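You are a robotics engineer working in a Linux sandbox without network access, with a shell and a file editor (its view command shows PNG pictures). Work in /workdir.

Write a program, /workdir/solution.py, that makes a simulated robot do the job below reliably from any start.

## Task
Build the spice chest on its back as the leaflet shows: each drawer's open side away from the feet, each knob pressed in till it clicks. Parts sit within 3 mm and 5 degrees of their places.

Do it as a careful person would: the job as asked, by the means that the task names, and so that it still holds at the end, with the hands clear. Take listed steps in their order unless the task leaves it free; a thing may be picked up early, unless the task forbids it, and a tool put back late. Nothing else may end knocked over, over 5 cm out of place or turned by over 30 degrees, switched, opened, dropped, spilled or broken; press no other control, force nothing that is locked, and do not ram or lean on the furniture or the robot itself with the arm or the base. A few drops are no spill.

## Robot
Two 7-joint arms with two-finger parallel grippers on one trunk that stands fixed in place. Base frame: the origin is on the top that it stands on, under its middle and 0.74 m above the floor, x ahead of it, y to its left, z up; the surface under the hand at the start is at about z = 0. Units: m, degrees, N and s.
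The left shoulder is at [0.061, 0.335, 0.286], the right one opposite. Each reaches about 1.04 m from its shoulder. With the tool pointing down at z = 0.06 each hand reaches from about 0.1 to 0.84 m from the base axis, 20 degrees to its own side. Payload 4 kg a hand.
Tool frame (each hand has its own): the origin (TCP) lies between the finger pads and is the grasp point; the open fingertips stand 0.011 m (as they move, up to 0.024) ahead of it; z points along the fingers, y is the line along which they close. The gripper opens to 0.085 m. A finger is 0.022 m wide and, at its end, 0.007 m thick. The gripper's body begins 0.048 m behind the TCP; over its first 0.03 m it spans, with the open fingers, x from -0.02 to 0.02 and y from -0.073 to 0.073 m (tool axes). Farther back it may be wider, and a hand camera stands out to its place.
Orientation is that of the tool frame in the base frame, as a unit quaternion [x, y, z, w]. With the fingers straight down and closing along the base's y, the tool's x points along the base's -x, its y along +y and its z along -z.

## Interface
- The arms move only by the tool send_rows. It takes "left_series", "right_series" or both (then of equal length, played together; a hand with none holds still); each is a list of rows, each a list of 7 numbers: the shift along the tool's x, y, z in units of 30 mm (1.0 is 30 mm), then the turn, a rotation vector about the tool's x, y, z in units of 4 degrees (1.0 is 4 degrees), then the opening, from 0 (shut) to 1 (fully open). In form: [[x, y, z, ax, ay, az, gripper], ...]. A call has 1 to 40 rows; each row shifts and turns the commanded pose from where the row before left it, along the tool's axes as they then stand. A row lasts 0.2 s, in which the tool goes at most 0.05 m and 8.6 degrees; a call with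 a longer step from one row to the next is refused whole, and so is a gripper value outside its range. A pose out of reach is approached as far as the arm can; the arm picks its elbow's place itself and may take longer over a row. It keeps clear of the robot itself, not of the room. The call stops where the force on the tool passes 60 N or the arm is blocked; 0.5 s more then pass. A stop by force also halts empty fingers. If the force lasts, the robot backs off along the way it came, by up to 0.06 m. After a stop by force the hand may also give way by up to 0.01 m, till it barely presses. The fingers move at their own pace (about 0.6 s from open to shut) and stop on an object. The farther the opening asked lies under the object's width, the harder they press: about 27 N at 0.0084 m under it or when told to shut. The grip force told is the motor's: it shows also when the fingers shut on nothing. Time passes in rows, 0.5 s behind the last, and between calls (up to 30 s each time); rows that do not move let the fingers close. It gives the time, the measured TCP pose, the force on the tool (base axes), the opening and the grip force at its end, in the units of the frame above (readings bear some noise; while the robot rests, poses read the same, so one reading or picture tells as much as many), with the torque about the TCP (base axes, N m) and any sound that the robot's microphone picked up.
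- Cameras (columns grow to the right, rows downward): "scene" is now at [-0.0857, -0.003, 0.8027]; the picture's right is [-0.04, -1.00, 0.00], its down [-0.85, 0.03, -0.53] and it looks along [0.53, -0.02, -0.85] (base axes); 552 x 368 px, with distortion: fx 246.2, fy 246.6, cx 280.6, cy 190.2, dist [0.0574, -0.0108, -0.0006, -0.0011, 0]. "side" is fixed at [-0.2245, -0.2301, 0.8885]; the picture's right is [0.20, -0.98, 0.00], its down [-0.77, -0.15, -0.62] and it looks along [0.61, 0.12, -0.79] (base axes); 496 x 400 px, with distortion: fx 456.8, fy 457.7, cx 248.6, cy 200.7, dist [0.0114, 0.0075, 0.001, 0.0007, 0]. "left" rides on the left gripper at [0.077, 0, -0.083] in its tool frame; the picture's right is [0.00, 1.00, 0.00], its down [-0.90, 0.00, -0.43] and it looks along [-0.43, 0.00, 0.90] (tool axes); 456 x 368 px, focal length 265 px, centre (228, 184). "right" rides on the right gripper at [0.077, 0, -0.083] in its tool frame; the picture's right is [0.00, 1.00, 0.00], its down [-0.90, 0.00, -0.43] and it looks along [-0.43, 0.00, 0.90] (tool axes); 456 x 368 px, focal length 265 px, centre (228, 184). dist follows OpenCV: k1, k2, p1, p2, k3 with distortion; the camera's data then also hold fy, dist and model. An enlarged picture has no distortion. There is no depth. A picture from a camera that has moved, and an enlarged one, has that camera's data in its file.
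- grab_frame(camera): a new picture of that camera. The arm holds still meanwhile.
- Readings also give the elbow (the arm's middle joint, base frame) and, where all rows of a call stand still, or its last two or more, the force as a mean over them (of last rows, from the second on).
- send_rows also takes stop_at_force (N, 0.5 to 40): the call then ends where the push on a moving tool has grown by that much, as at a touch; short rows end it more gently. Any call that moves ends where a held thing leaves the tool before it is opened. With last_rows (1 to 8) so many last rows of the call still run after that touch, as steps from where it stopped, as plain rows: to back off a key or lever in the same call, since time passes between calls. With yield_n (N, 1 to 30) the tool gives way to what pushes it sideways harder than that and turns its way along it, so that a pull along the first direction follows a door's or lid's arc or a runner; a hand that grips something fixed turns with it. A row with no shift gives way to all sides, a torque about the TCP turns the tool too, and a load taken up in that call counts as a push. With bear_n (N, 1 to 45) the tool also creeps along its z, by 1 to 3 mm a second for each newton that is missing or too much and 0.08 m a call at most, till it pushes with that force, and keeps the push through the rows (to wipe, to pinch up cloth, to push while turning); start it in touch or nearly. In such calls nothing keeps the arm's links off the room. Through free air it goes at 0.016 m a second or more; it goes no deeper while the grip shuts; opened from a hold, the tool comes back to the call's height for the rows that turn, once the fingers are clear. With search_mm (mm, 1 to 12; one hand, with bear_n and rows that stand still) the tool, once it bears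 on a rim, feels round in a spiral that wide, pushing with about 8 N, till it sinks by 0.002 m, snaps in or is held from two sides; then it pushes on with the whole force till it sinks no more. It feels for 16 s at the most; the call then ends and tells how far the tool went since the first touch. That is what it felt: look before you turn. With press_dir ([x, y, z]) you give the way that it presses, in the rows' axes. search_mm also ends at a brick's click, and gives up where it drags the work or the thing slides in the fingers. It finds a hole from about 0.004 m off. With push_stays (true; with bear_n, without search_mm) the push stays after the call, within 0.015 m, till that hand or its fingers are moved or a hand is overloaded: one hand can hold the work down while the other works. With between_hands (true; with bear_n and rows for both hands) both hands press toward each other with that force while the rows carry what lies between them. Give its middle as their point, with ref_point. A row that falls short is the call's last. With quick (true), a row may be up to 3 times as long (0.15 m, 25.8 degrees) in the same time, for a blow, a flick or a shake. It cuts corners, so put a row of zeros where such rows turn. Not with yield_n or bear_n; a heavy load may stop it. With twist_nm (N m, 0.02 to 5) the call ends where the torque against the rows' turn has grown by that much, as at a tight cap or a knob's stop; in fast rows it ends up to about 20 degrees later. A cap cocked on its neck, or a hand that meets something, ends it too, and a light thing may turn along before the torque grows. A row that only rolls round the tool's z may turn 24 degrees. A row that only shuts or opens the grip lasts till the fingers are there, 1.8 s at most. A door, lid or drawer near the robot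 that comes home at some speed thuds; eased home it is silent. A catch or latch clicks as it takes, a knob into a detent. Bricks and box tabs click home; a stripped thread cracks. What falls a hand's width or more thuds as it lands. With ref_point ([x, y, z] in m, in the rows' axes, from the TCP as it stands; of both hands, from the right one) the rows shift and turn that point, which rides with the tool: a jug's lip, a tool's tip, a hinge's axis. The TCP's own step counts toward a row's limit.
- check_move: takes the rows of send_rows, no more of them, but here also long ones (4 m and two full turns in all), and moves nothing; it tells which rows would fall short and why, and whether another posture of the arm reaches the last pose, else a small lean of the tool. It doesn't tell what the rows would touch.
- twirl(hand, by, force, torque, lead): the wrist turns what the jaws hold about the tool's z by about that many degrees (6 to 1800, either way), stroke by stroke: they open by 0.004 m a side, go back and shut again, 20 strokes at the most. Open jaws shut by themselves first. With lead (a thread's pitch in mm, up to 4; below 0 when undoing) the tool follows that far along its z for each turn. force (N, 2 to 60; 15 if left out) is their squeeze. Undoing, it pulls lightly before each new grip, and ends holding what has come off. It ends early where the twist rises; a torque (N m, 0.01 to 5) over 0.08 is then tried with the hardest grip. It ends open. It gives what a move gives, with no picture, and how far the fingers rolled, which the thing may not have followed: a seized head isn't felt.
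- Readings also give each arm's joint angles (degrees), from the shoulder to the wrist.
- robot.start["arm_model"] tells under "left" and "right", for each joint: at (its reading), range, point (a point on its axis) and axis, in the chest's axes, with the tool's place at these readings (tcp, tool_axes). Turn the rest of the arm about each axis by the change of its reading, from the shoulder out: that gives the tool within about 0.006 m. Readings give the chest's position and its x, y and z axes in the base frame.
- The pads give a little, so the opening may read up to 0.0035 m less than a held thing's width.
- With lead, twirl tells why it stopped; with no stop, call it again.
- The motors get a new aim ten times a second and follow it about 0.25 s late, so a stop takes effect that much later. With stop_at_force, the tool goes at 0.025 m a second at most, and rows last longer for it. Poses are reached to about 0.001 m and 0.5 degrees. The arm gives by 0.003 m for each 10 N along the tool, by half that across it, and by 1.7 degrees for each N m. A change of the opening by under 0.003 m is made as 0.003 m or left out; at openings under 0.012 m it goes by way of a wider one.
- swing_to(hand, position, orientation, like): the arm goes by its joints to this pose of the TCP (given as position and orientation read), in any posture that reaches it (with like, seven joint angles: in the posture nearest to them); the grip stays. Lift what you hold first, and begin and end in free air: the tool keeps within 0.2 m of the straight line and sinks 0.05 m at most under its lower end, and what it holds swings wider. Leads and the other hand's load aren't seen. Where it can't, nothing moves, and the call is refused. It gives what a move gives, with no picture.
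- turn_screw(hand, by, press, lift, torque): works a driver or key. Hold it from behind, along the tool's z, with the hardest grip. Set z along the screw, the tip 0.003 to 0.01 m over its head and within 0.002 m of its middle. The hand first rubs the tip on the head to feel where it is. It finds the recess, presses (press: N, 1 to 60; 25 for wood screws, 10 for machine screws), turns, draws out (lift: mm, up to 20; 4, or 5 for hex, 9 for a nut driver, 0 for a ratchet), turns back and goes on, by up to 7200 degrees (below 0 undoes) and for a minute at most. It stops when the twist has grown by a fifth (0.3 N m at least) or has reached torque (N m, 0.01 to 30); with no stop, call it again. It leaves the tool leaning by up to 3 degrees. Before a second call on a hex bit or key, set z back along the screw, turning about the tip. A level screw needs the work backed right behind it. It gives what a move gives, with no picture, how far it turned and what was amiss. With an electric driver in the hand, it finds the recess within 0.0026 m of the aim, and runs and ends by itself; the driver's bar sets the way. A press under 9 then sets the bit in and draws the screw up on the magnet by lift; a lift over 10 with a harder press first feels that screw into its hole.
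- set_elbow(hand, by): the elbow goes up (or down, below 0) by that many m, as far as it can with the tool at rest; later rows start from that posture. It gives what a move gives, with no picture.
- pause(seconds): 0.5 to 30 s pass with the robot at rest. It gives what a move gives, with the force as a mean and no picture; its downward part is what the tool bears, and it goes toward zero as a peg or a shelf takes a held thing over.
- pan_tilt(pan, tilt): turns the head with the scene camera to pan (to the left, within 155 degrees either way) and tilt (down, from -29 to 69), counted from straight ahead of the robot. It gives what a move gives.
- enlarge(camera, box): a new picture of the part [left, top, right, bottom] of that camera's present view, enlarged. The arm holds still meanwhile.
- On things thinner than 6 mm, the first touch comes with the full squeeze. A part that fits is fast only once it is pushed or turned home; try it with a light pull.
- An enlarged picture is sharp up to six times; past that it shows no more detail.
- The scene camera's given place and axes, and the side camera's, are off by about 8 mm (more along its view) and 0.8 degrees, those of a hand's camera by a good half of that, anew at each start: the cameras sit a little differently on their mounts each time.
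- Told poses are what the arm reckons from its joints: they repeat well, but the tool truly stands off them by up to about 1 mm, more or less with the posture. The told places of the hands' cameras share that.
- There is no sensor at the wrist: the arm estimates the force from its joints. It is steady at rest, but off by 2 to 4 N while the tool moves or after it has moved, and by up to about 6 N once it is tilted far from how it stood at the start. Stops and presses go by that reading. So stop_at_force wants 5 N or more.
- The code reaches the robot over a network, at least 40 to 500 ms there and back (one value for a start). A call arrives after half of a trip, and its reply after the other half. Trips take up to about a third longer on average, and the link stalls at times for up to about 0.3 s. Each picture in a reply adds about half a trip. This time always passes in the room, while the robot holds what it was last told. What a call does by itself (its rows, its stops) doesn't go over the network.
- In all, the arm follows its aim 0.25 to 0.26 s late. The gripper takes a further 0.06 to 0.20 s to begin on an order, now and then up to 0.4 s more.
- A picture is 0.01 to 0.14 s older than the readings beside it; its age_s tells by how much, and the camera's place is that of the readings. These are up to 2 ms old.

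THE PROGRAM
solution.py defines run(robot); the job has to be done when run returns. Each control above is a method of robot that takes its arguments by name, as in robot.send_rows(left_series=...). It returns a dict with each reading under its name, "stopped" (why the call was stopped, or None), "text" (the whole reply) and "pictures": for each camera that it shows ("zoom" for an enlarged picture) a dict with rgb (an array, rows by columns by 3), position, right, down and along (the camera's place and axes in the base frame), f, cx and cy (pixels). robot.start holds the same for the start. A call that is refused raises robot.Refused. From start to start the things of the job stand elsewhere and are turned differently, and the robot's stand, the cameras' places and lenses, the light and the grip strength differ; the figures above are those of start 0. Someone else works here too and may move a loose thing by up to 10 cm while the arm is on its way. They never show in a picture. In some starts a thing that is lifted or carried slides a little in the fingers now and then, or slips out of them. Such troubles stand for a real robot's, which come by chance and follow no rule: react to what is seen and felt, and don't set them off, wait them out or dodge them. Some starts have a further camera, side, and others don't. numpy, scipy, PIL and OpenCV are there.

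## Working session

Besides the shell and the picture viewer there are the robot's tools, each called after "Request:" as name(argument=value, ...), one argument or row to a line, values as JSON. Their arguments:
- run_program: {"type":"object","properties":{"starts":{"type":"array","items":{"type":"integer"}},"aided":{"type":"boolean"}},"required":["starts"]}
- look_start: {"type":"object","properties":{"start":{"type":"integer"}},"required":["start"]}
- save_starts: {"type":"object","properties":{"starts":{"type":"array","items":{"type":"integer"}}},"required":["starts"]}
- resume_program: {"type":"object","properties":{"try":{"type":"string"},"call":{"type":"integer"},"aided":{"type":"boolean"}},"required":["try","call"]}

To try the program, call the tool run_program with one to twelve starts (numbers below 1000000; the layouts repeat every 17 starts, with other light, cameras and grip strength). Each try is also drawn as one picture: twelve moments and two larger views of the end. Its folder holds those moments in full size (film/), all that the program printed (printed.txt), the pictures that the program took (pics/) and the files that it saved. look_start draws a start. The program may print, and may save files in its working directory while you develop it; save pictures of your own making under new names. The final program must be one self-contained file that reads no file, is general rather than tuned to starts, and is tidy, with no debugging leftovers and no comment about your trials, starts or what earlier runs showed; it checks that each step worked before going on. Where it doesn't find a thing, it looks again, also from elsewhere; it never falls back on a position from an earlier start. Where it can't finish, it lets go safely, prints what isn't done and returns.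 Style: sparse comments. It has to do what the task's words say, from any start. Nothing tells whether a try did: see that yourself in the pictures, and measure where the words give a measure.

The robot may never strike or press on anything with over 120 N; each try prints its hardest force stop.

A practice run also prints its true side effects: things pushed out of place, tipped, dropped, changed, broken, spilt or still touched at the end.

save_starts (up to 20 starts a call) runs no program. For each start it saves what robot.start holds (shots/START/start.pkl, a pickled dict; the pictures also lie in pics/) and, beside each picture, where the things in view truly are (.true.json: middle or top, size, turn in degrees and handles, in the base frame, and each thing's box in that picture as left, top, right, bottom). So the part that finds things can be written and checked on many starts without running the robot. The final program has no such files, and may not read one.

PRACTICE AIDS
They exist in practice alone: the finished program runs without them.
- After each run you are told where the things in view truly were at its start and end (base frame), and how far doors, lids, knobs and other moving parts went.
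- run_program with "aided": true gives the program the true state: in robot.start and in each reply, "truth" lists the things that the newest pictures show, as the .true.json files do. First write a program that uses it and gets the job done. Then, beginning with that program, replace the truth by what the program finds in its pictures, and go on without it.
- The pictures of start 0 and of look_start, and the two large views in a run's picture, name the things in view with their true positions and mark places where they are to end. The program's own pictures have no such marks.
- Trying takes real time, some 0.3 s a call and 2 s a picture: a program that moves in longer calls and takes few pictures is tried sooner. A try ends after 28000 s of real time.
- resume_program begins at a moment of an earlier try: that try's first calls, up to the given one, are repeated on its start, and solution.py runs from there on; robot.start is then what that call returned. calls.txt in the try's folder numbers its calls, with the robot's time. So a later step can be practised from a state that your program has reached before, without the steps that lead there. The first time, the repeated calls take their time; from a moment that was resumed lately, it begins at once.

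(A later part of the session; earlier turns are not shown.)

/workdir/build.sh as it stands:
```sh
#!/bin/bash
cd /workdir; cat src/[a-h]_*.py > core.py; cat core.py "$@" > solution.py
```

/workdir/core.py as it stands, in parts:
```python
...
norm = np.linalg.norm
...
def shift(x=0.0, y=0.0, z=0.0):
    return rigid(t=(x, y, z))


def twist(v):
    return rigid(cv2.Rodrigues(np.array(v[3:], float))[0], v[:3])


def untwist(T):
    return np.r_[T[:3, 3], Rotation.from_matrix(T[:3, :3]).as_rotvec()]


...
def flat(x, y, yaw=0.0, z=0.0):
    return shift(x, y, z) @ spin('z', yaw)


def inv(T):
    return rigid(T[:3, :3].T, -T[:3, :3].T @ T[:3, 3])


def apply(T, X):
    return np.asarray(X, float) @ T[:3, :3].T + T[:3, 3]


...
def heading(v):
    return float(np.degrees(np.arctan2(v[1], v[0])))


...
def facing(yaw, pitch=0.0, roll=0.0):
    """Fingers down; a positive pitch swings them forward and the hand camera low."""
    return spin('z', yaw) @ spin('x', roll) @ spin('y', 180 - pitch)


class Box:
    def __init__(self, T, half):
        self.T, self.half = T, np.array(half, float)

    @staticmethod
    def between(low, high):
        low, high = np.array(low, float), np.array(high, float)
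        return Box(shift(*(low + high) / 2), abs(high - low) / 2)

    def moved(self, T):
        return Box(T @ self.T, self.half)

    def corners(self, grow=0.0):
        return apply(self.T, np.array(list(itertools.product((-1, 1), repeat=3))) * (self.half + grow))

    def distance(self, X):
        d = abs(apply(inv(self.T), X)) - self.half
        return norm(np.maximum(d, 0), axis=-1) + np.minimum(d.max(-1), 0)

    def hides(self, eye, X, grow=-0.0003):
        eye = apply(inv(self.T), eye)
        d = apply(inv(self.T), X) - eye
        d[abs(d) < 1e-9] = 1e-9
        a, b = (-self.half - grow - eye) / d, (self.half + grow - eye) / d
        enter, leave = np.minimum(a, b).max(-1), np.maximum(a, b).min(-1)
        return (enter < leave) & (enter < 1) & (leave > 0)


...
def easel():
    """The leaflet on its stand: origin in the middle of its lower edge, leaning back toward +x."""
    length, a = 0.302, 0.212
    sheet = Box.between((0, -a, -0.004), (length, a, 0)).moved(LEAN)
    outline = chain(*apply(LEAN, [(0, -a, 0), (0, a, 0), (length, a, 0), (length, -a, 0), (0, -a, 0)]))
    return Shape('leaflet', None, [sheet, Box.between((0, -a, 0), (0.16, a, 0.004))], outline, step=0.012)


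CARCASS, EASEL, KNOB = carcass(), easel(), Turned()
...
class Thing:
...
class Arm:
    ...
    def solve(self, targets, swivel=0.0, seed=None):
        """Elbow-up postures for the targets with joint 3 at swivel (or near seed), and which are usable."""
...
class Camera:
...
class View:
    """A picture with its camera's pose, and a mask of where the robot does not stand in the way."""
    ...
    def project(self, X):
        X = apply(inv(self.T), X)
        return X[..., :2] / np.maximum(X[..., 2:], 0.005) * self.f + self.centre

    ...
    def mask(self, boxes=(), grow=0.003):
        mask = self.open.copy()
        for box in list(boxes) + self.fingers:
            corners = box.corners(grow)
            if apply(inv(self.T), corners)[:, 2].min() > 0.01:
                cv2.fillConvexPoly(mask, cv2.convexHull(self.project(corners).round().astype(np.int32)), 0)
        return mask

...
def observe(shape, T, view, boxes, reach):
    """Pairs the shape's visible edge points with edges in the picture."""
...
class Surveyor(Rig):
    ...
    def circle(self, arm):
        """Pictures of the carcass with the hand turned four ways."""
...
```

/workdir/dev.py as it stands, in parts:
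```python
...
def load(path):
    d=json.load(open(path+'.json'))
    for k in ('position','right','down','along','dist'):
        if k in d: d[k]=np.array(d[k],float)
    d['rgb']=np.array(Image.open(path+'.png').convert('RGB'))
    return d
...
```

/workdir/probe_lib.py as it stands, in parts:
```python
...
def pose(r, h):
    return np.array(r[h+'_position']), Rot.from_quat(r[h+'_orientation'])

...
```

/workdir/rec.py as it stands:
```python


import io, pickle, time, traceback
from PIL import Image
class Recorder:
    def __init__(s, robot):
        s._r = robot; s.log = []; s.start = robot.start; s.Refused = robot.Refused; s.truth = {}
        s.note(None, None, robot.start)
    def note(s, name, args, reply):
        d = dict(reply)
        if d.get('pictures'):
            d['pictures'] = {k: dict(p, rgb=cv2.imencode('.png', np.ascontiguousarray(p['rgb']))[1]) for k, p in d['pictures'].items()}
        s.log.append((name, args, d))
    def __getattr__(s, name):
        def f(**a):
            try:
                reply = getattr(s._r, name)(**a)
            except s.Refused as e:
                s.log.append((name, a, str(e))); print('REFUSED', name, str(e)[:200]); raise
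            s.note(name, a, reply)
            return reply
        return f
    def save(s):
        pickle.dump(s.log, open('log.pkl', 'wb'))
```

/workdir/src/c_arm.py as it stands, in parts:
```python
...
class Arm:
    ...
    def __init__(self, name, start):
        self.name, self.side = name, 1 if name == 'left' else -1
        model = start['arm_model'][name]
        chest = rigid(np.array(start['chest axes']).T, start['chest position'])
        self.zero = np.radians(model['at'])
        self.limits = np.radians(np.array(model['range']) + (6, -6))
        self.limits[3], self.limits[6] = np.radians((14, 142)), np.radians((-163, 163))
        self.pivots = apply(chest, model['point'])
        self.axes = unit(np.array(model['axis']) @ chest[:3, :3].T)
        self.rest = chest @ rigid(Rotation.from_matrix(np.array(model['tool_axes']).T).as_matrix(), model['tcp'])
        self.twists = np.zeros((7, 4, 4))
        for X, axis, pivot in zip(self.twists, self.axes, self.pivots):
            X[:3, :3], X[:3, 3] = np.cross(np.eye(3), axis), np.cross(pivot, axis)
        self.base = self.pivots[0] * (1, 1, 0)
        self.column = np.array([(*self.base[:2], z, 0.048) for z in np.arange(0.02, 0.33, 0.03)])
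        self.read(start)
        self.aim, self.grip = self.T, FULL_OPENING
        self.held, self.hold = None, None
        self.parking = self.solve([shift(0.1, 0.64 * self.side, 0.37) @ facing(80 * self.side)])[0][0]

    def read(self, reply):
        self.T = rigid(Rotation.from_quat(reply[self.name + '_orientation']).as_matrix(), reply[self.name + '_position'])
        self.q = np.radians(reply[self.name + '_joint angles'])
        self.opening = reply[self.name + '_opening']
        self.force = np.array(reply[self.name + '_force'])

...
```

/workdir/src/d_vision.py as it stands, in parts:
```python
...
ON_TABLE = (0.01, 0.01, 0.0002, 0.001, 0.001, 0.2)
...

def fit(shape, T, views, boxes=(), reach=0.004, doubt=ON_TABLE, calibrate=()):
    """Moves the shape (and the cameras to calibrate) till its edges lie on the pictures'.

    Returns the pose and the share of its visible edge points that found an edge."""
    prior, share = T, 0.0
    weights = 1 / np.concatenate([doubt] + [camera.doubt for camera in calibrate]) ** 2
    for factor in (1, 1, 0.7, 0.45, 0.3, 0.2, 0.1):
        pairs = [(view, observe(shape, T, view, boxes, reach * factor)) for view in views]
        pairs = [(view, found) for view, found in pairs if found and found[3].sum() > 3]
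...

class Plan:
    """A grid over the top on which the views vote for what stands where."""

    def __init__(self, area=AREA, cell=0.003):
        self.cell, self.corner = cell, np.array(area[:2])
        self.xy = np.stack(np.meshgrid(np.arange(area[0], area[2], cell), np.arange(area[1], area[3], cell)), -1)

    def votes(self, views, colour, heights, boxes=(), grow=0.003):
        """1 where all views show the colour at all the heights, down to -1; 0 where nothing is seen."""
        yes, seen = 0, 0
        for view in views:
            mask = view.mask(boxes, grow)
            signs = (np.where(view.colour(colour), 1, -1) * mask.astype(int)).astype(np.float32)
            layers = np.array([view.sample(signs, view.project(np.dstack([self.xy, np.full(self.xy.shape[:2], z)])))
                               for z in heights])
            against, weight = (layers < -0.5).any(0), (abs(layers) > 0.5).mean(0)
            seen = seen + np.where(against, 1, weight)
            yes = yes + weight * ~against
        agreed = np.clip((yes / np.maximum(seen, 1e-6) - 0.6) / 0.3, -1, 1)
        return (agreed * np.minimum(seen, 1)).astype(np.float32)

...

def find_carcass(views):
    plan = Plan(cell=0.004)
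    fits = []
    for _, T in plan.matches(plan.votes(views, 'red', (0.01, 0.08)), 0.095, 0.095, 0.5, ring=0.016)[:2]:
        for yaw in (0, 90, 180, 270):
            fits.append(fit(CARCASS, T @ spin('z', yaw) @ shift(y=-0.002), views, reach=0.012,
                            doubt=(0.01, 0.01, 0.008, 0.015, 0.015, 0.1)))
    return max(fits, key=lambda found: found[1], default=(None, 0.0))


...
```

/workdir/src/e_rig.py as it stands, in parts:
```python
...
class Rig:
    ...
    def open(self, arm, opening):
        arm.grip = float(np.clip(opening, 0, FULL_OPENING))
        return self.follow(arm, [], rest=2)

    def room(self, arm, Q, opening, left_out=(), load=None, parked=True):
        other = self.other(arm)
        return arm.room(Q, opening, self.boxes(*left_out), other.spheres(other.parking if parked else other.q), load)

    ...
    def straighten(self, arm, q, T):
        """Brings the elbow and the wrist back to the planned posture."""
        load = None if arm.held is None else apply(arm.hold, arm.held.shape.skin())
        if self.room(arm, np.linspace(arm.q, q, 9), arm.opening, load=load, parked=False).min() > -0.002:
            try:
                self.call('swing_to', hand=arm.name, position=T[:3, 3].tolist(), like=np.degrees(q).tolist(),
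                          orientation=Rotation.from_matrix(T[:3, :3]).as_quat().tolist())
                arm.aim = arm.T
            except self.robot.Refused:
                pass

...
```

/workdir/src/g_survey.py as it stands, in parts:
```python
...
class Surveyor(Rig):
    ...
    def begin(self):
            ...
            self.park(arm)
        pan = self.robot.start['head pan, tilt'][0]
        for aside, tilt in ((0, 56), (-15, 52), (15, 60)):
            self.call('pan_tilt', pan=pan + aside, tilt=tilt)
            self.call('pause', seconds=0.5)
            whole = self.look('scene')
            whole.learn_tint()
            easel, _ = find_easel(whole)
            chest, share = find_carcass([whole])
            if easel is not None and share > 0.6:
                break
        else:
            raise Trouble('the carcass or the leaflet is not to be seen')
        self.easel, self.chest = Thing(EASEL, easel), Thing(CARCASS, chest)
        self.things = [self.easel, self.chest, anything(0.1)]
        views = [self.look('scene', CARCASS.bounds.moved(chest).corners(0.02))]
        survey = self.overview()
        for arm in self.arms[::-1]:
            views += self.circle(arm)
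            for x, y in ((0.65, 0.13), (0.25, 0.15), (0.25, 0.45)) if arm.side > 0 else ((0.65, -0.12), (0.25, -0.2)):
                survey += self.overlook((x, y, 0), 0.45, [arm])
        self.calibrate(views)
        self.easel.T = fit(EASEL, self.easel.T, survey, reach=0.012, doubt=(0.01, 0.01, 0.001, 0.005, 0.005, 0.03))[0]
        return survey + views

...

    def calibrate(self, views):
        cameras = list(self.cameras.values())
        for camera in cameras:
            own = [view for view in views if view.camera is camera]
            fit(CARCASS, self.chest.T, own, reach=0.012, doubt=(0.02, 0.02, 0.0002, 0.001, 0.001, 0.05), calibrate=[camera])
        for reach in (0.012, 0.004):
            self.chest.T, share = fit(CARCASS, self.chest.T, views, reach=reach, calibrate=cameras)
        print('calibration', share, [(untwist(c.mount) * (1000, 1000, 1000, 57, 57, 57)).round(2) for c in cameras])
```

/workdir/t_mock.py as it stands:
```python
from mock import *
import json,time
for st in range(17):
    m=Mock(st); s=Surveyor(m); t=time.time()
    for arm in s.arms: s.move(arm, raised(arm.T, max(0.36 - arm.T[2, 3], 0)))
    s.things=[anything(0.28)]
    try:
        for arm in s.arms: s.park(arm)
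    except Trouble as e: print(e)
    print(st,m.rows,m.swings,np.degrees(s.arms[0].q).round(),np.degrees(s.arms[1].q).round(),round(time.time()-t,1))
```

```bash
cd /workdir && python3 - <<'E'
s=open('src/c_arm.py').read()
s=s.replace("shift(0.1, 0.64 * self.side, 0.37) @ facing(80 * self.side)","shift(0.12, 0.67 * self.side, 0.37) @ facing(-100 * self.side)")
open('src/c_arm.py','w').write(s)
s=open('src/e_rig.py').read()
s=s.replace('''        if self.room(arm, np.linspace(arm.q, q, 9), arm.opening, load=load, parked=False).min() > -0.002:
''','''        room = self.room(arm, np.linspace(arm.q, q, 9), arm.opening, load=load, parked=False)
        if room.min() > min(room[0], room[-1], 0) - 0.004:
''')
open('src/e_rig.py','w').write(s)
E
./build.sh rec.py tail_collect.py; python3 t_mock.py
```

```text
0 92 2 [-80.   4.   0.  90.  -0.  85.   0.] [-80.   4.   0.  90.  -0.  85.   0.] 0.2
1 93 1 [-80.   4.   0.  90.   0.  85.   0.] [-64.   4.  17.  91.  -1.  85.   2.] 0.2
2 67 2 [-80.   4.   0.  90.   0.  85.   0.] [-80.   4.   0.  90.   0.  85.   0.] 0.3
3 72 2 [-80.   4.   0.  90.  -0.  85.   0.] [-80.   4.   0.  90.   0.  85.   0.] 0.3
4 67 2 [-80.   4.   0.  90.  -0.  85.   0.] [-80.   4.   0.  90.  -0.  85.   0.] 0.2
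5 70 2 [-80.   4.   0.  90.  -0.  85.   0.] [-80.   4.   0.  90.   0.  85.   0.] 0.3
6 94 1 [-92.   5. -13.  90.   1.  85.  -1.] [-80.   4.   0.  90.   0.  85.   0.] 0.3
7 93 1 [-80.   4.   0.  90.   0.  85.   0.] [-76.   4.   4.  90.  -0.  85.   1.] 0.2
8 92 1 [-72.   4.  10.  91.  -1.  85.   1.] [-80.   4.   0.  90.   0.  85.   0.] 0.3
9 95 1 [-80.   4.   0.  90.   0.  85.   0.] [-93.   5. -14.  90.   1.  85.  -1.] 0.3
10 62 2 [-80.   4.   0.  90.   0.  85.   0.] [-80.   4.   0.  90.   0.  85.   0.] 0.2
11 91 1 [-80.   4.   0.  90.   0.  85.   0.] [-67.   4.  14.  91.  -1.  85.   2.] 0.3
12 63 2 [-80.   4.   0.  90.   0.  85.   0.] [-80.   4.   0.  90.   0.  85.   0.] 0.2
13 62 2 [-80.   4.   0.  90.   0.  85.   0.] [-80.   4.   0.  90.   0.  85.   0.] 0.2
14 62 2 [-80.   4.   0.  90.   0.  85.   0.] [-80.   4.   0.  90.   0.  85.   0.] 0.2
15 67 2 [-80.   4.   0.  90.   0.  85.   0.] [-80.   4.   0.  90.   0.  85.   0.] 0.2
16 68 2 [-80.   4.   0.  90.   0.  85.   0.] [-80.   4.   0.  90.   0.  85.   0.] 0.2
```

Request:
run_program(
  starts=[0,2],
  aided=true,
)

```text
start 0: the program ran to its end; ended at 232 s after 93 calls; force stops 0; side effects: none; picture: runs/007_start0/film.png
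truly, at the start (base frame, m): spice chest carcass middle [0.444, 0.035, 0.047], turned 84.0 degrees; single groove shelf middle [0.176, 0.049, 0.046], turned 5.0 degrees; double groove shelf middle [0.172, 0.091, 0.046], turned 5.0 degrees; wide divider middle [0.135, 0.003, 0.046], turned 5.0 degrees; narrow divider middle [0.225, 0.012, 0.046], turned 5.0 degrees; long drawer box middle [0.807, 0.195, 0.04], turned -110.0 degrees; deep drawer box middle [0.681, -0.026, 0.04], turned 61.0 degrees; deep drawer box middle [0.819, -0.051, 0.04], turned 167.0 degrees; shallow drawer box middle [0.641, 0.07, 0.04], turned -178.0 degrees; shallow drawer box middle [0.655, -0.161, 0.04], turned -10.0 degrees; turned walnut knob middle [0.327, -0.124, 0.008], turned -148.0 degrees; turned walnut knob middle [0.136, -0.179, 0.008], turned -98.0 degrees; turned walnut knob middle [0.404, -0.197, 0.008], turned -27.0 degrees; turned walnut knob middle [0.286, -0.066, 0.008], turned -134.0 degrees; turned walnut knob middle [0.222, 0.157, 0.008], turned -122.0 degrees; turned walnut knob middle [0.096, -0.159, 0.008], turned -6.0 degrees
truly, at the end (base frame, m): spice chest carcass middle [0.444, 0.035, 0.047], turned 84.0 degrees; single groove shelf middle [0.176, 0.049, 0.046], turned 5.0 degrees; double groove shelf middle [0.172, 0.091, 0.046], turned 5.0 degrees; wide divider middle [0.135, 0.003, 0.046], turned 5.0 degrees; narrow divider middle [0.225, 0.012, 0.046], turned 5.0 degrees; long drawer box middle [0.807, 0.195, 0.04], turned -110.0 degrees; deep drawer box middle [0.681, -0.026, 0.04], turned 61.0 degrees; deep drawer box middle [0.819, -0.051, 0.04], turned 167.0 degrees; shallow drawer box middle [0.641, 0.07, 0.04], turned -178.0 degrees; shallow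 drawer box middle [0.655, -0.161, 0.04], turned -10.0 degrees; turned walnut knob middle [0.327, -0.124, 0.008], turned -148.0 degrees; turned walnut knob middle [0.136, -0.179, 0.008], turned -98.0 degrees; turned walnut knob middle [0.404, -0.197, 0.008], turned -27.0 degrees; turned walnut knob middle [0.286, -0.066, 0.008], turned -134.0 degrees; turned walnut knob middle [0.222, 0.157, 0.008], turned -122.0 degrees; turned walnut knob middle [0.096, -0.159, 0.008], turned -6.0 degrees
calibration 0.5110812625923439 [array([-2.04,  1.69,  6.09,  0.22, -0.06,  0.04]), array([ 1.04, -0.87,  3.3 , -0.26, -0.15, -0.16]), array([ 3.61, -2.39,  3.29, -0.12, -0.56,  0.44])]
clock 231.7 calls 94

start 2: the program ran to its end; ended at 258 s after 93 calls; force stops 0; side effects: none; picture: runs/007_start2/film.png
truly, at the start (base frame, m): spice chest carcass middle [0.207, 0.16, 0.047], turned 7.0 degrees; single groove shelf middle [0.435, 0.497, 0.046], turned -82.0 degrees; double groove shelf middle [0.477, 0.502, 0.046], turned -82.0 degrees; wide divider middle [0.387, 0.536, 0.046], turned -82.0 degrees; narrow divider middle [0.399, 0.447, 0.046], turned -82.0 degrees; long drawer box middle [0.175, -0.058, 0.04], turned -104.0 degrees; deep drawer box middle [0.41, 0.113, 0.04], turned 93.0 degrees; deep drawer box middle [0.288, -0.04, 0.04], turned -69.0 degrees; shallow drawer box middle [0.438, -0.05, 0.04], turned 11.0 degrees; shallow drawer box middle [0.375, -0.21, 0.04], turned -78.0 degrees; turned walnut knob middle [0.157, 0.543, 0.008], turned 94.0 degrees; turned walnut knob middle [0.239, 0.361, 0.008], turned -5.0 degrees; turned walnut knob middle [0.385, 0.303, 0.008], turned -56.0 degrees; turned walnut knob middle [0.105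, 0.511, 0.008], turned 74.0 degrees; turned walnut knob middle [0.122, 0.423, 0.008], turned -37.0 degrees; turned walnut knob middle [0.377, 0.357, 0.008], turned 131.0 degrees
truly, at the end (base frame, m): spice chest carcass middle [0.207, 0.16, 0.047], turned 7.0 degrees; single groove shelf middle [0.435, 0.497, 0.046], turned -82.0 degrees; double groove shelf middle [0.477, 0.502, 0.046], turned -82.0 degrees; wide divider middle [0.387, 0.536, 0.046], turned -82.0 degrees; narrow divider middle [0.399, 0.447, 0.046], turned -82.0 degrees; long drawer box middle [0.175, -0.058, 0.04], turned -104.0 degrees; deep drawer box middle [0.41, 0.113, 0.04], turned 93.0 degrees; deep drawer box middle [0.288, -0.04, 0.04], turned -69.0 degrees; shallow drawer box middle [0.438, -0.05, 0.04], turned 11.0 degrees; shallow drawer box middle [0.375, -0.21, 0.04], turned -78.0 degrees; turned walnut knob middle [0.157, 0.543, 0.008], turned 94.0 degrees; turned walnut knob middle [0.239, 0.361, 0.008], turned -5.0 degrees; turned walnut knob middle [0.385, 0.303, 0.008], turned -56.0 degrees; turned walnut knob middle [0.105, 0.511, 0.008], turned 74.0 degrees; turned walnut knob middle [0.122, 0.423, 0.008], turned -37.0 degrees; turned walnut knob middle [0.377, 0.357, 0.008], turned 131.0 degrees
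calibration 0.49497051682275406 [array([ 0.58,  5.73, -7.88,  0.05, -0.09,  0.05]), array([-0.37,  2.84, -0.59, -0.27,  0.14,  0.05]), array([-0.33,  1.34, -0.15,  0.09, -0.16, -0.21])]
clock 257.6 calls 94
```

```bash
cd /workdir && cat > vv.py <<'E'
from core import *
import pickle,glob,sys,time
from PIL import Image
def loadv(path):
    d=pickle.load(open(path+'/views.pkl','rb')); cams={}
    for n,c in d['cameras'].items():
        cams[n]=Camera.__new__(Camera); cams[n].__dict__.update(c)
    views=[]
    for tag,vd,name,fing in d['views']:
        v=View.__new__(View); v.__dict__.update(vd); v.rgb=cv2.imdecode(vd['rgb'],-1); v.open=cv2.imdecode(vd['open'],-1)
        v.image=cv2.GaussianBlur(v.rgb.astype(np.float32),(0,0),0.7); v.camera=cams[name]; v.fingers=[Box(*b) for b in fing]; v.tag=tag
        views.append(v)
    return d,cams,views
def overlay(v,items,boxes=(),k=2,reach=0.0005,shade=True):
    im=(v.rgb*(.6+.4*v.mask()[...,None]) if shade else v.rgb).astype(np.uint8); im=cv2.resize(im,None,fx=k,fy=k,interpolation=cv2.INTER_CUBIC)
    for shape,T in items:
        o=observe(shape,T,v,boxes,reach)
        if o is None: continue
        px=v.project(apply(T,o[0])); e=abs(((px-o[1])*o[2]).sum(1)); sl=max(0.8,0.0003*v.f/norm(v.T[:3,3]-T[:3,3]))
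        for p,ok,ee in zip(px,o[3],e):
            cv2.circle(im,tuple(((p+.5)*k-.5).round().astype(int)),1,(0,255,0) if ok and ee<sl else (255,0,255) if ok else (0,0,255),-1)
    return im
def sheet(ims,cols,path='/tmp/m.png'):
    h=max(i.shape[0] for i in ims); w=max(i.shape[1] for i in ims); rows=-(-len(ims)//cols)
    out=np.zeros((rows*h,cols*w,3),np.uint8)
    for n,i in enumerate(ims): out[n//cols*h:n//cols*h+i.shape[0],n%cols*w:n%cols*w+i.shape[1]]=i
    Image.fromarray(out).save(path)
E
python3 -c "
from vv import *
d,c,V=loadv('runs/007_start0')
print([(i,v.tag,v.camera.name) for i,v in enumerate(V)])
sheet([overlay(V[i],[(CARCASS,d['chest'])]) for i in (1,6,7,12)],2)
"
```

```text
[(0, 'survey', 'scene'), (1, 'survey', 'scene'), (2, 'survey', 'scene'), (3, 'survey', 'scene'), (4, 'survey', 'scene'), (5, 'survey', 'scene'), (6, 'survey', 'right'), (7, 'survey', 'right'), (8, 'survey', 'right'), (9, 'survey', 'right'), (10, 'survey', 'right'), (11, 'survey', 'right'), (12, 'survey', 'left'), (13, 'survey', 'left'), (14, 'survey', 'left'), (15, 'survey', 'left'), (16, 'survey', 'left'), (17, 'survey', 'left'), (18, 'survey', 'left'), (19, 'rack', 'left'), (20, 'rack', 'left'), (21, 'drawer', 'left'), (22, 'drawer', 'left'), (23, 'drawer', 'left'), (24, 'drawer', 'right'), (25, 'drawer', 'right'), (26, 'drawer', 'right'), (27, 'drawer', 'right'), (28, 'drawer', 'right')]
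```

View /tmp/m.png

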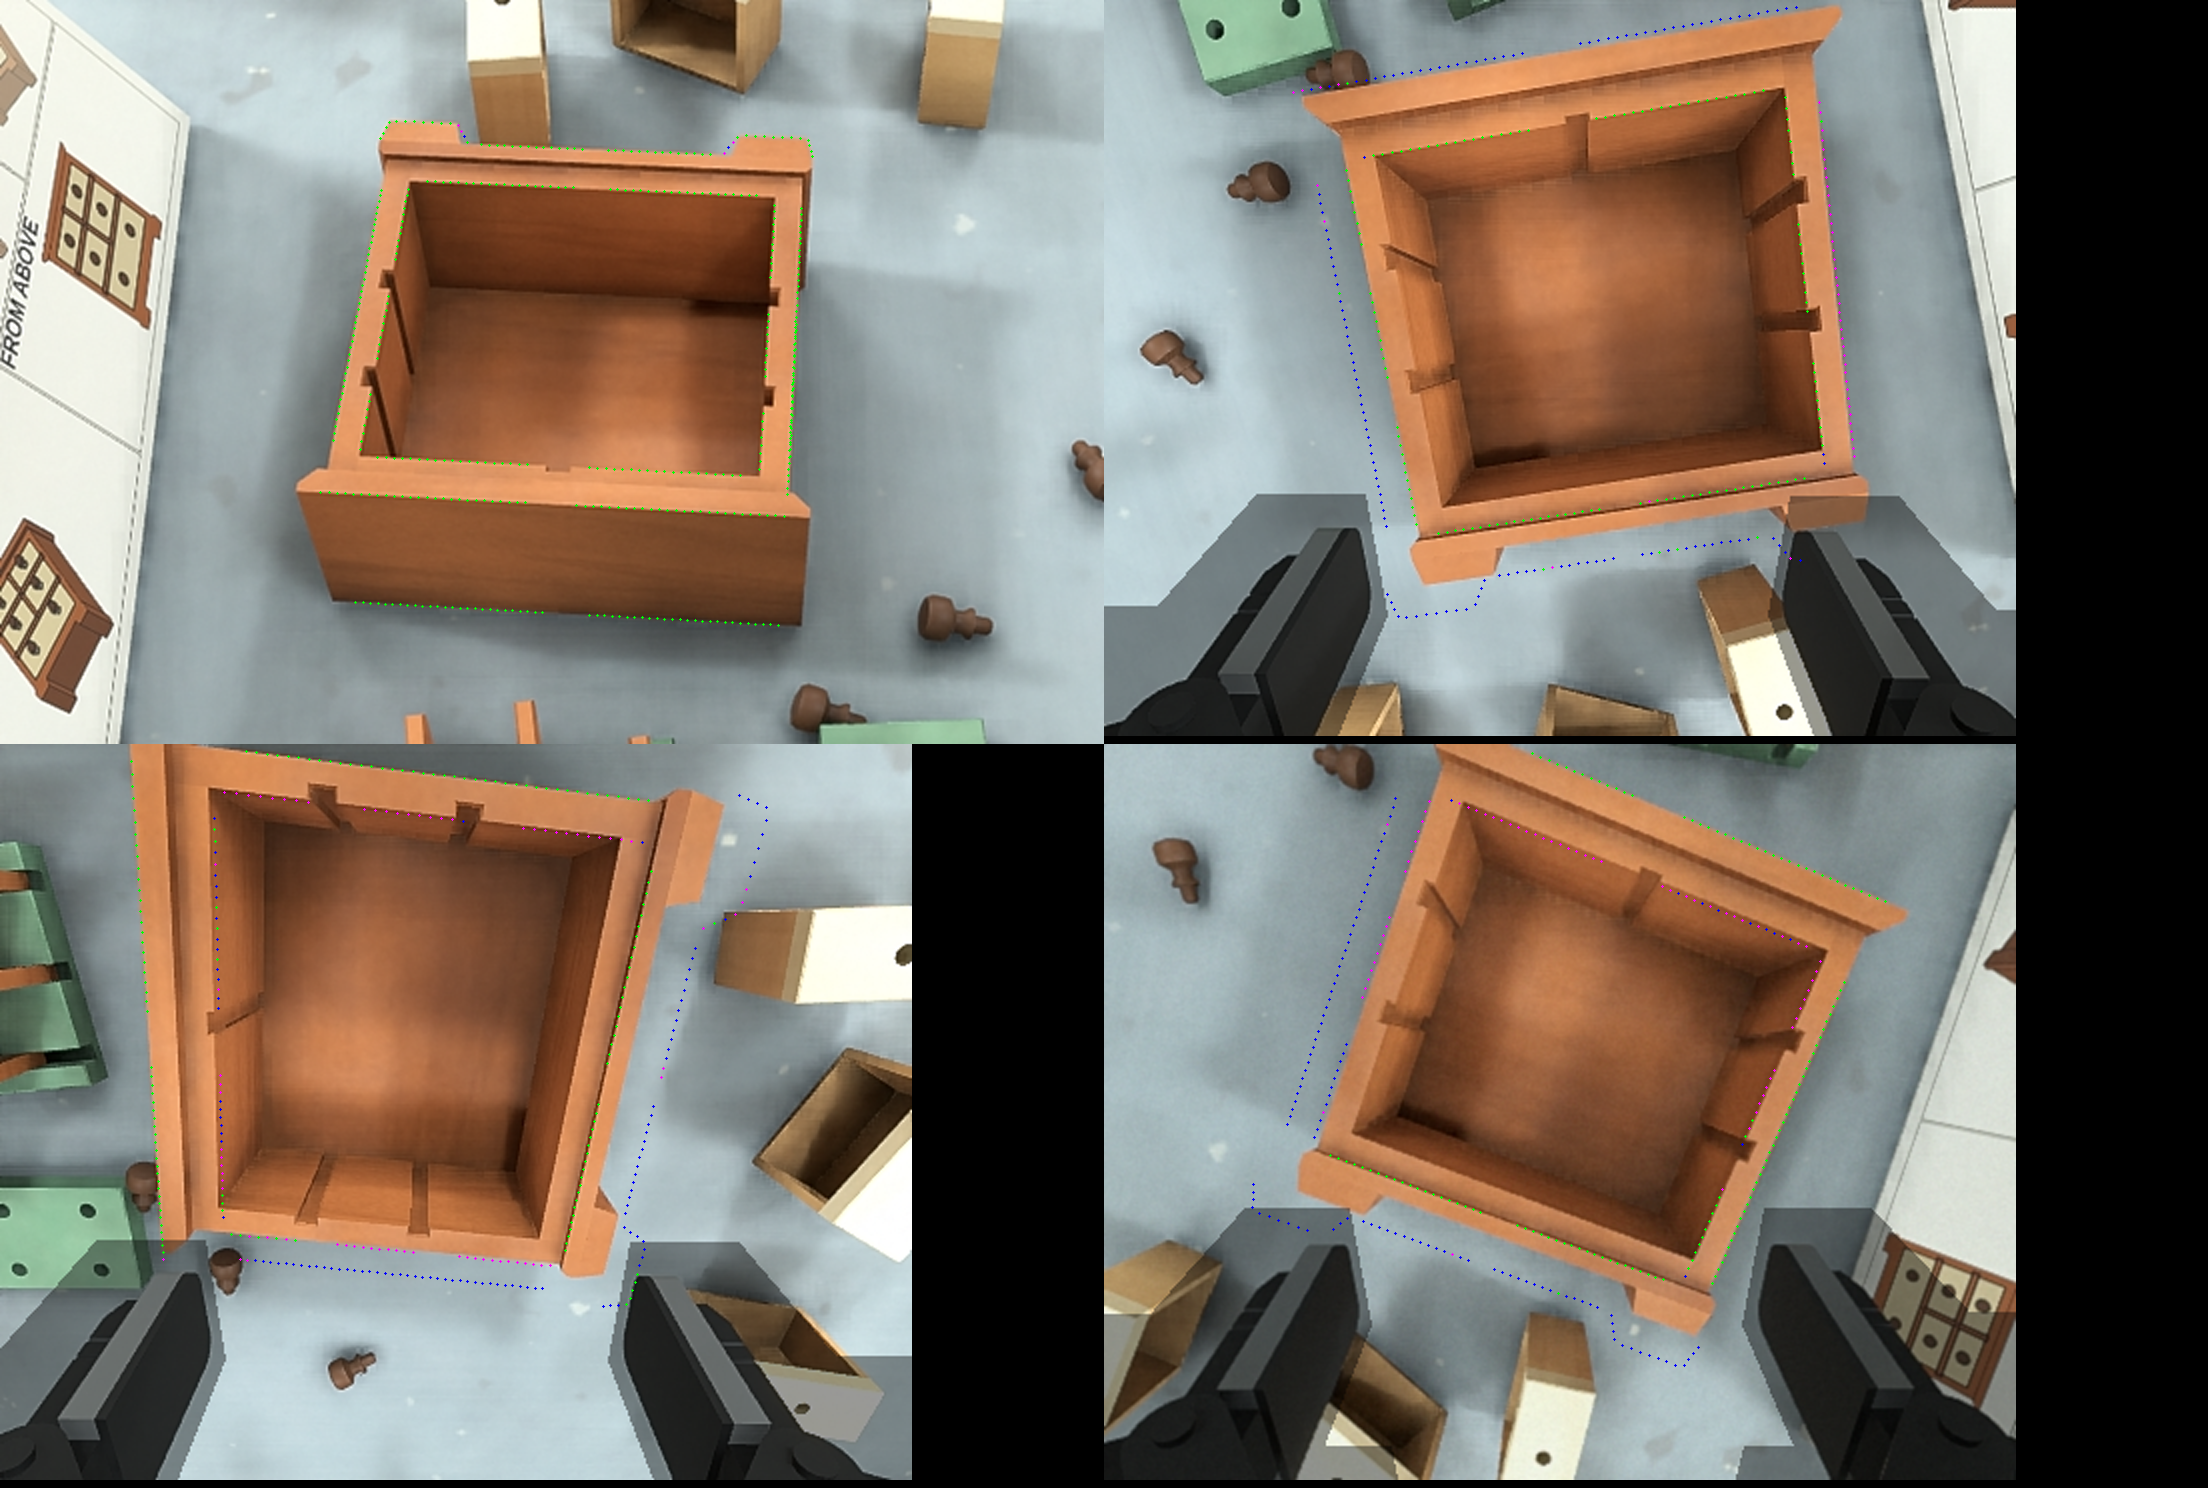

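```bash
cd /workdir && python3 - <<'E'
s=open('src/d_vision.py').read()
old=s[s.index("def fit(shape"):s.index("class Plan:")]
new='''def adjust(T, prior, pairs, doubt, cameras=(), rounds=3):
    """Robust least squares on paired edges, for the pose and for the mounts of the given cameras."""
    weights = 1 / np.concatenate([doubt] + [camera.doubt for camera in cameras]) ** 2
    for _ in range(rounds):
        errors, rows = [], []
        for view, (points, targets, normals, found) in pairs:
            points, targets, normals = points[found], targets[found], normals[found]
            relative = inv(view.T) @ T
            X = apply(relative, points)
            errors.append(((X[:, :2] / X[:, 2:] * view.f + view.centre - targets) * normals).sum(1))
            g = view.f / X[:, 2:] * np.c_[normals, -(normals * X[:, :2]).sum(1) / X[:, 2]]
            local = g @ relative[:3, :3]
            rows.append(np.hstack([local, np.cross(points, local)] + [
                np.c_[g, np.cross(X, g)] * -float(camera is view.camera) for camera in cameras]))
        spread = np.concatenate([np.full(len(e), max(0.4, 2 * np.median(abs(e)))) for e in errors])
        error, J = np.concatenate(errors), np.vstack(rows)
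        weight = 1 / (1 + (error / spread) ** 2) ** 2 / (2 * spread) ** 2
        offset = np.concatenate([untwist(inv(prior) @ T)] + [untwist(camera.mount) for camera in cameras])
        step = -np.linalg.solve(J.T @ (J * weight[:, None]) + np.diag(weights),
                                J.T @ (weight * error) + weights * offset).reshape(-1, 6)
        T = T @ twist(step[0])
        for camera, change in zip(cameras, step[1:]):
            camera.mount = camera.mount @ twist(change)
    return T, errors


def fit(shape, T, views, boxes=(), reach=0.004, doubt=ON_TABLE, cameras=(), slack=0.0005):
    """Moves the shape till its edges lie on the pictures'; returns the pose and the share of edge that does."""
    prior = T
    for factor in (1, 1, 0.7, 0.45, 0.3, 0.2, 0.1):
        seen = [(view, observe(shape, T, view, boxes, max(reach * factor, 1.5 * slack))) for view in views]
        seen = [(view, found) for view, found in seen if found]
        pairs = [(view, found) for view, found in seen if found[3].sum() > 3]
        if not pairs:
            return T, 0.0
        T, errors = adjust(T, prior, pairs, doubt, cameras)
    near = [abs(e) < max(0.8, slack * view.f / norm(view.T[:3, 3] - T[:3, 3])) for e, (view, _) in zip(errors, pairs)]
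    return T, np.concatenate(near).sum() / max(sum(len(found[0]) for _, found in seen), 25)


def levelled(T, z=0.0):
    return flat(*T[:2, 3], heading(T[:3, 0]), z)


def calibrate(T, views):
    """Finds how the cameras sit on their mounts from pictures of the carcass; returns its pose."""
    pairs = []
    for view in views:
        own, share = find_carcass([view], Plan.around(T, 0.17, 0.004))
        if share > 0.6:
            pairs.append((view, observe(CARCASS, own, view, (), 0.001)))
    if len(pairs) < 3:
        return T, 0.0
    cameras = list(dict.fromkeys(view.camera for view, _ in pairs))
    T = adjust(levelled(T), levelled(T), pairs, ON_TABLE, cameras, rounds=15)[0]
    return fit(CARCASS, levelled(T), [view for view, _ in pairs], reach=0.002, cameras=cameras)


'''
s=s.replace(old,new)
s=s.replace('''    def votes(self''','''    @staticmethod
    def around(T, radius, cell):
        return Plan(np.r_[T[:2, 3] - radius, T[:2, 3] + radius], cell)

    def votes(self''')
s=s.replace('''def find_carcass(views):
    plan = Plan(cell=0.004)
''','''def find_carcass(views, plan):
''')
open('src/d_vision.py','w').write(s)
s=open('src/g_survey.py').read()
s=s.replace("find_carcass([whole])","find_carcass([whole], Plan(cell=0.004))").replace("Thing(CARCASS, chest)","Thing(CARCASS, levelled(chest))")
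s=s[:s.index("\n    def calibrate")]
s=s.replace("        self.calibrate(views)\n","        self.chest.T, share = calibrate(self.chest.T, views)\n        print('calibration', share, [(untwist(c.mount) * (1000, 1000, 1000, 57, 57, 57)).round(2) for c in self.cameras.values()])\n")
s=s.replace("fit(EASEL, self.easel.T, survey","fit(EASEL, levelled(self.easel.T), survey")
open('src/g_survey.py','w').write(s)
E
./build.sh rec.py tail_collect.py; cat > t_cal.py <<'E'
from vv import *
for run in sys.argv[1:]:
    d,c,V=loadv(run)
    for k in c.values(): k.mount=np.eye(4)
    T0,q=find_carcass([V[0]],Plan(cell=.004)); W=[V[i] for i in (1,6,7,8,9,12,13,14,15)]
    print([round(find_carcass([v],Plan.around(T0,.17,.004))[1],2) for v in W])
    T,q=calibrate(T0,W)
    print(run,round(q,2),T[:3,3].round(4),round(heading(T[:3,0]),2),*[(untwist(k.mount)*(1000,1000,1000,57,57,57)).round(2) for k in c.values()])
    print('  per view',*[(untwist(inv(T)@fit(CARCASS,T,[v],reach=.002)[0])[[0,1,5]]*(1000,1000,57)).round(2) for v in W])
sheet([overlay(V[i],[(CARCASS,T)]) for i in (1,6,7,12)],2)
E
python3 t_cal.py runs/007_start0 runs/007_start2
```

```text
[np.float64(0.98), np.float64(0.71), np.float64(0.98), np.float64(0.7), np.float64(0.97), np.float64(0.99), np.float64(0.67), np.float64(0.65), np.float64(0.68)]
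runs/007_start0 0.84 [4.451e-01 3.540e-02 4.000e-04] 84.01 [-2.97  0.04 -0.69 -0.22 -0.01  0.02] [ 1.06 -0.97 -2.99  0.   -0.1  -0.39] [-0.    0.82  8.7  -0.72 -0.79  0.29]
  per view [-0.01 -0.   -0.  ] [-0.04  0.02  0.  ] [-0.16 -0.18  0.01] [-0.   -0.15 -0.  ] [ 0.04 -0.11  0.03] [ 0.02  0.14 -0.03] [ 0.47  0.17 -0.01] [ 0.85  0.79 -0.02] [ 0.28  1.01 -0.01]
[np.float64(0.99), np.float64(0.98), np.float64(0.99), np.float64(0.98), np.float64(0.98), np.float64(0.98), np.float64(0.98), np.float64(0.98), np.float64(0.99)]
runs/007_start2 0.78 [0.2065 0.1609 0.    ] 7.16 [ 1.78  2.36 -3.93 -0.4  -0.17  0.08] [ 0.24  1.41  1.06 -0.36  0.01 -0.04] [-2.89  2.15  9.95  0.79 -0.54  0.14]
  per view [-0.01 -0.   -0.  ] [-0.08 -0.03 -0.01] [-0.06 -0.1  -0.02] [ 0.15  0.02 -0.  ] [-0.1   0.12  0.  ] [1.55 0.06 0.03] [0.18 0.03 0.01] [ 0.4  -1.22  0.03] [ 1.4  -1.27  0.03]
```

```bash
cd /workdir && cat > /tmp/e.py <<'E'
import sys; sys.path.insert(0,'/workdir')
from vv import *
np.set_printoptions(suppress=True,linewidth=150)
d,c,V=loadv('runs/007_start2')
for k in c.values(): k.mount=np.eye(4)
T0,q=find_carcass([V[0]],Plan(cell=.004)); W=[V[i] for i in (1,6,7,8,9,12,13,14,15)]
own=[find_carcass([v],Plan.around(T0,.17,.004))[0] for v in W]
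for v,o in zip(W,own): print(v.camera.name,v.tool[:3,3].round(3),round(heading(v.tool[:3,0])),(untwist(inv(flat(.207,.16,7))@o)*(1000,1000,1000,57,57,57)).round(2))
pairs=[(v,observe(CARCASS,o,v,(),.001)) for v,o in zip(W,own)]
T=levelled(T0)
for i in range(8):
    T,e=adjust(T,levelled(T0),pairs,ON_TABLE,list(c.values()),4); print([round(float(np.median(abs(x))),2) for x in e], (untwist(c['left'].mount)*(1000,1000,1000,57,57,57)).round(2))
E
python3 /tmp/e.py
```

```text
scene [-0.059  0.042  0.697] 23 [-11.55 -13.88   5.12  -0.71   0.61  -0.03]
right [0.21  0.153 0.236] -150 [-3.76 -0.72  0.11 -0.09  0.32  0.11]
right [0.205 0.135 0.236] 120 [-2.11  4.19  0.03  0.32  0.13  0.11]
right [0.187 0.139 0.236] 30 [ 3.25  2.72  0.23  0.16 -0.47  0.12]
right [0.191 0.158 0.236] -60 [ 1.28 -2.23  0.1  -0.31 -0.16  0.12]
left [0.212 0.146 0.237] -180 [-1.97  0.58 -4.99  0.23  0.37  0.33]
left [0.198 0.16  0.237] -90 [ 0.28 -2.   -5.23 -0.3   0.22  0.31]
left [0.185 0.15  0.237] -15 [ 3.21 -0.52 -5.16 -0.28 -0.36  0.33]
left [0.195 0.133 0.236] 75 [ 1.42  2.84 -5.16  0.25 -0.37  0.32]
[0.03, 0.16, 0.12, 0.15, 0.3, 0.45, 0.38, 0.97, 1.2] [ 1.92  3.14 -3.8  -0.19 -0.23 -0.04]
[0.03, 0.07, 0.11, 0.12, 0.14, 0.36, 0.1, 1.27, 1.68] [ 1.85  2.38 -3.92 -0.39 -0.18  0.06]
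[0.03, 0.07, 0.1, 0.12, 0.13, 0.4, 0.09, 1.31, 1.72] [ 1.88  2.38 -3.93 -0.39 -0.18  0.06]
[0.03, 0.07, 0.1, 0.12, 0.13, 0.41, 0.09, 1.32, 1.73] [ 1.89  2.38 -3.93 -0.39 -0.19  0.06]
[0.03, 0.07, 0.1, 0.12, 0.13, 0.41, 0.09, 1.32, 1.73] [ 1.89  2.38 -3.93 -0.39 -0.19  0.06]
[0.03, 0.07, 0.1, 0.12, 0.13, 0.41, 0.09, 1.32, 1.73] [ 1.89  2.38 -3.93 -0.39 -0.19  0.06]
[0.03, 0.07, 0.1, 0.12, 0.13, 0.41, 0.09, 1.32, 1.73] [ 1.89  2.38 -3.93 -0.39 -0.19  0.06]
[0.03, 0.07, 0.1, 0.12, 0.13, 0.41, 0.09, 1.32, 1.73] [ 1.89  2.38 -3.93 -0.39 -0.19  0.06]
```

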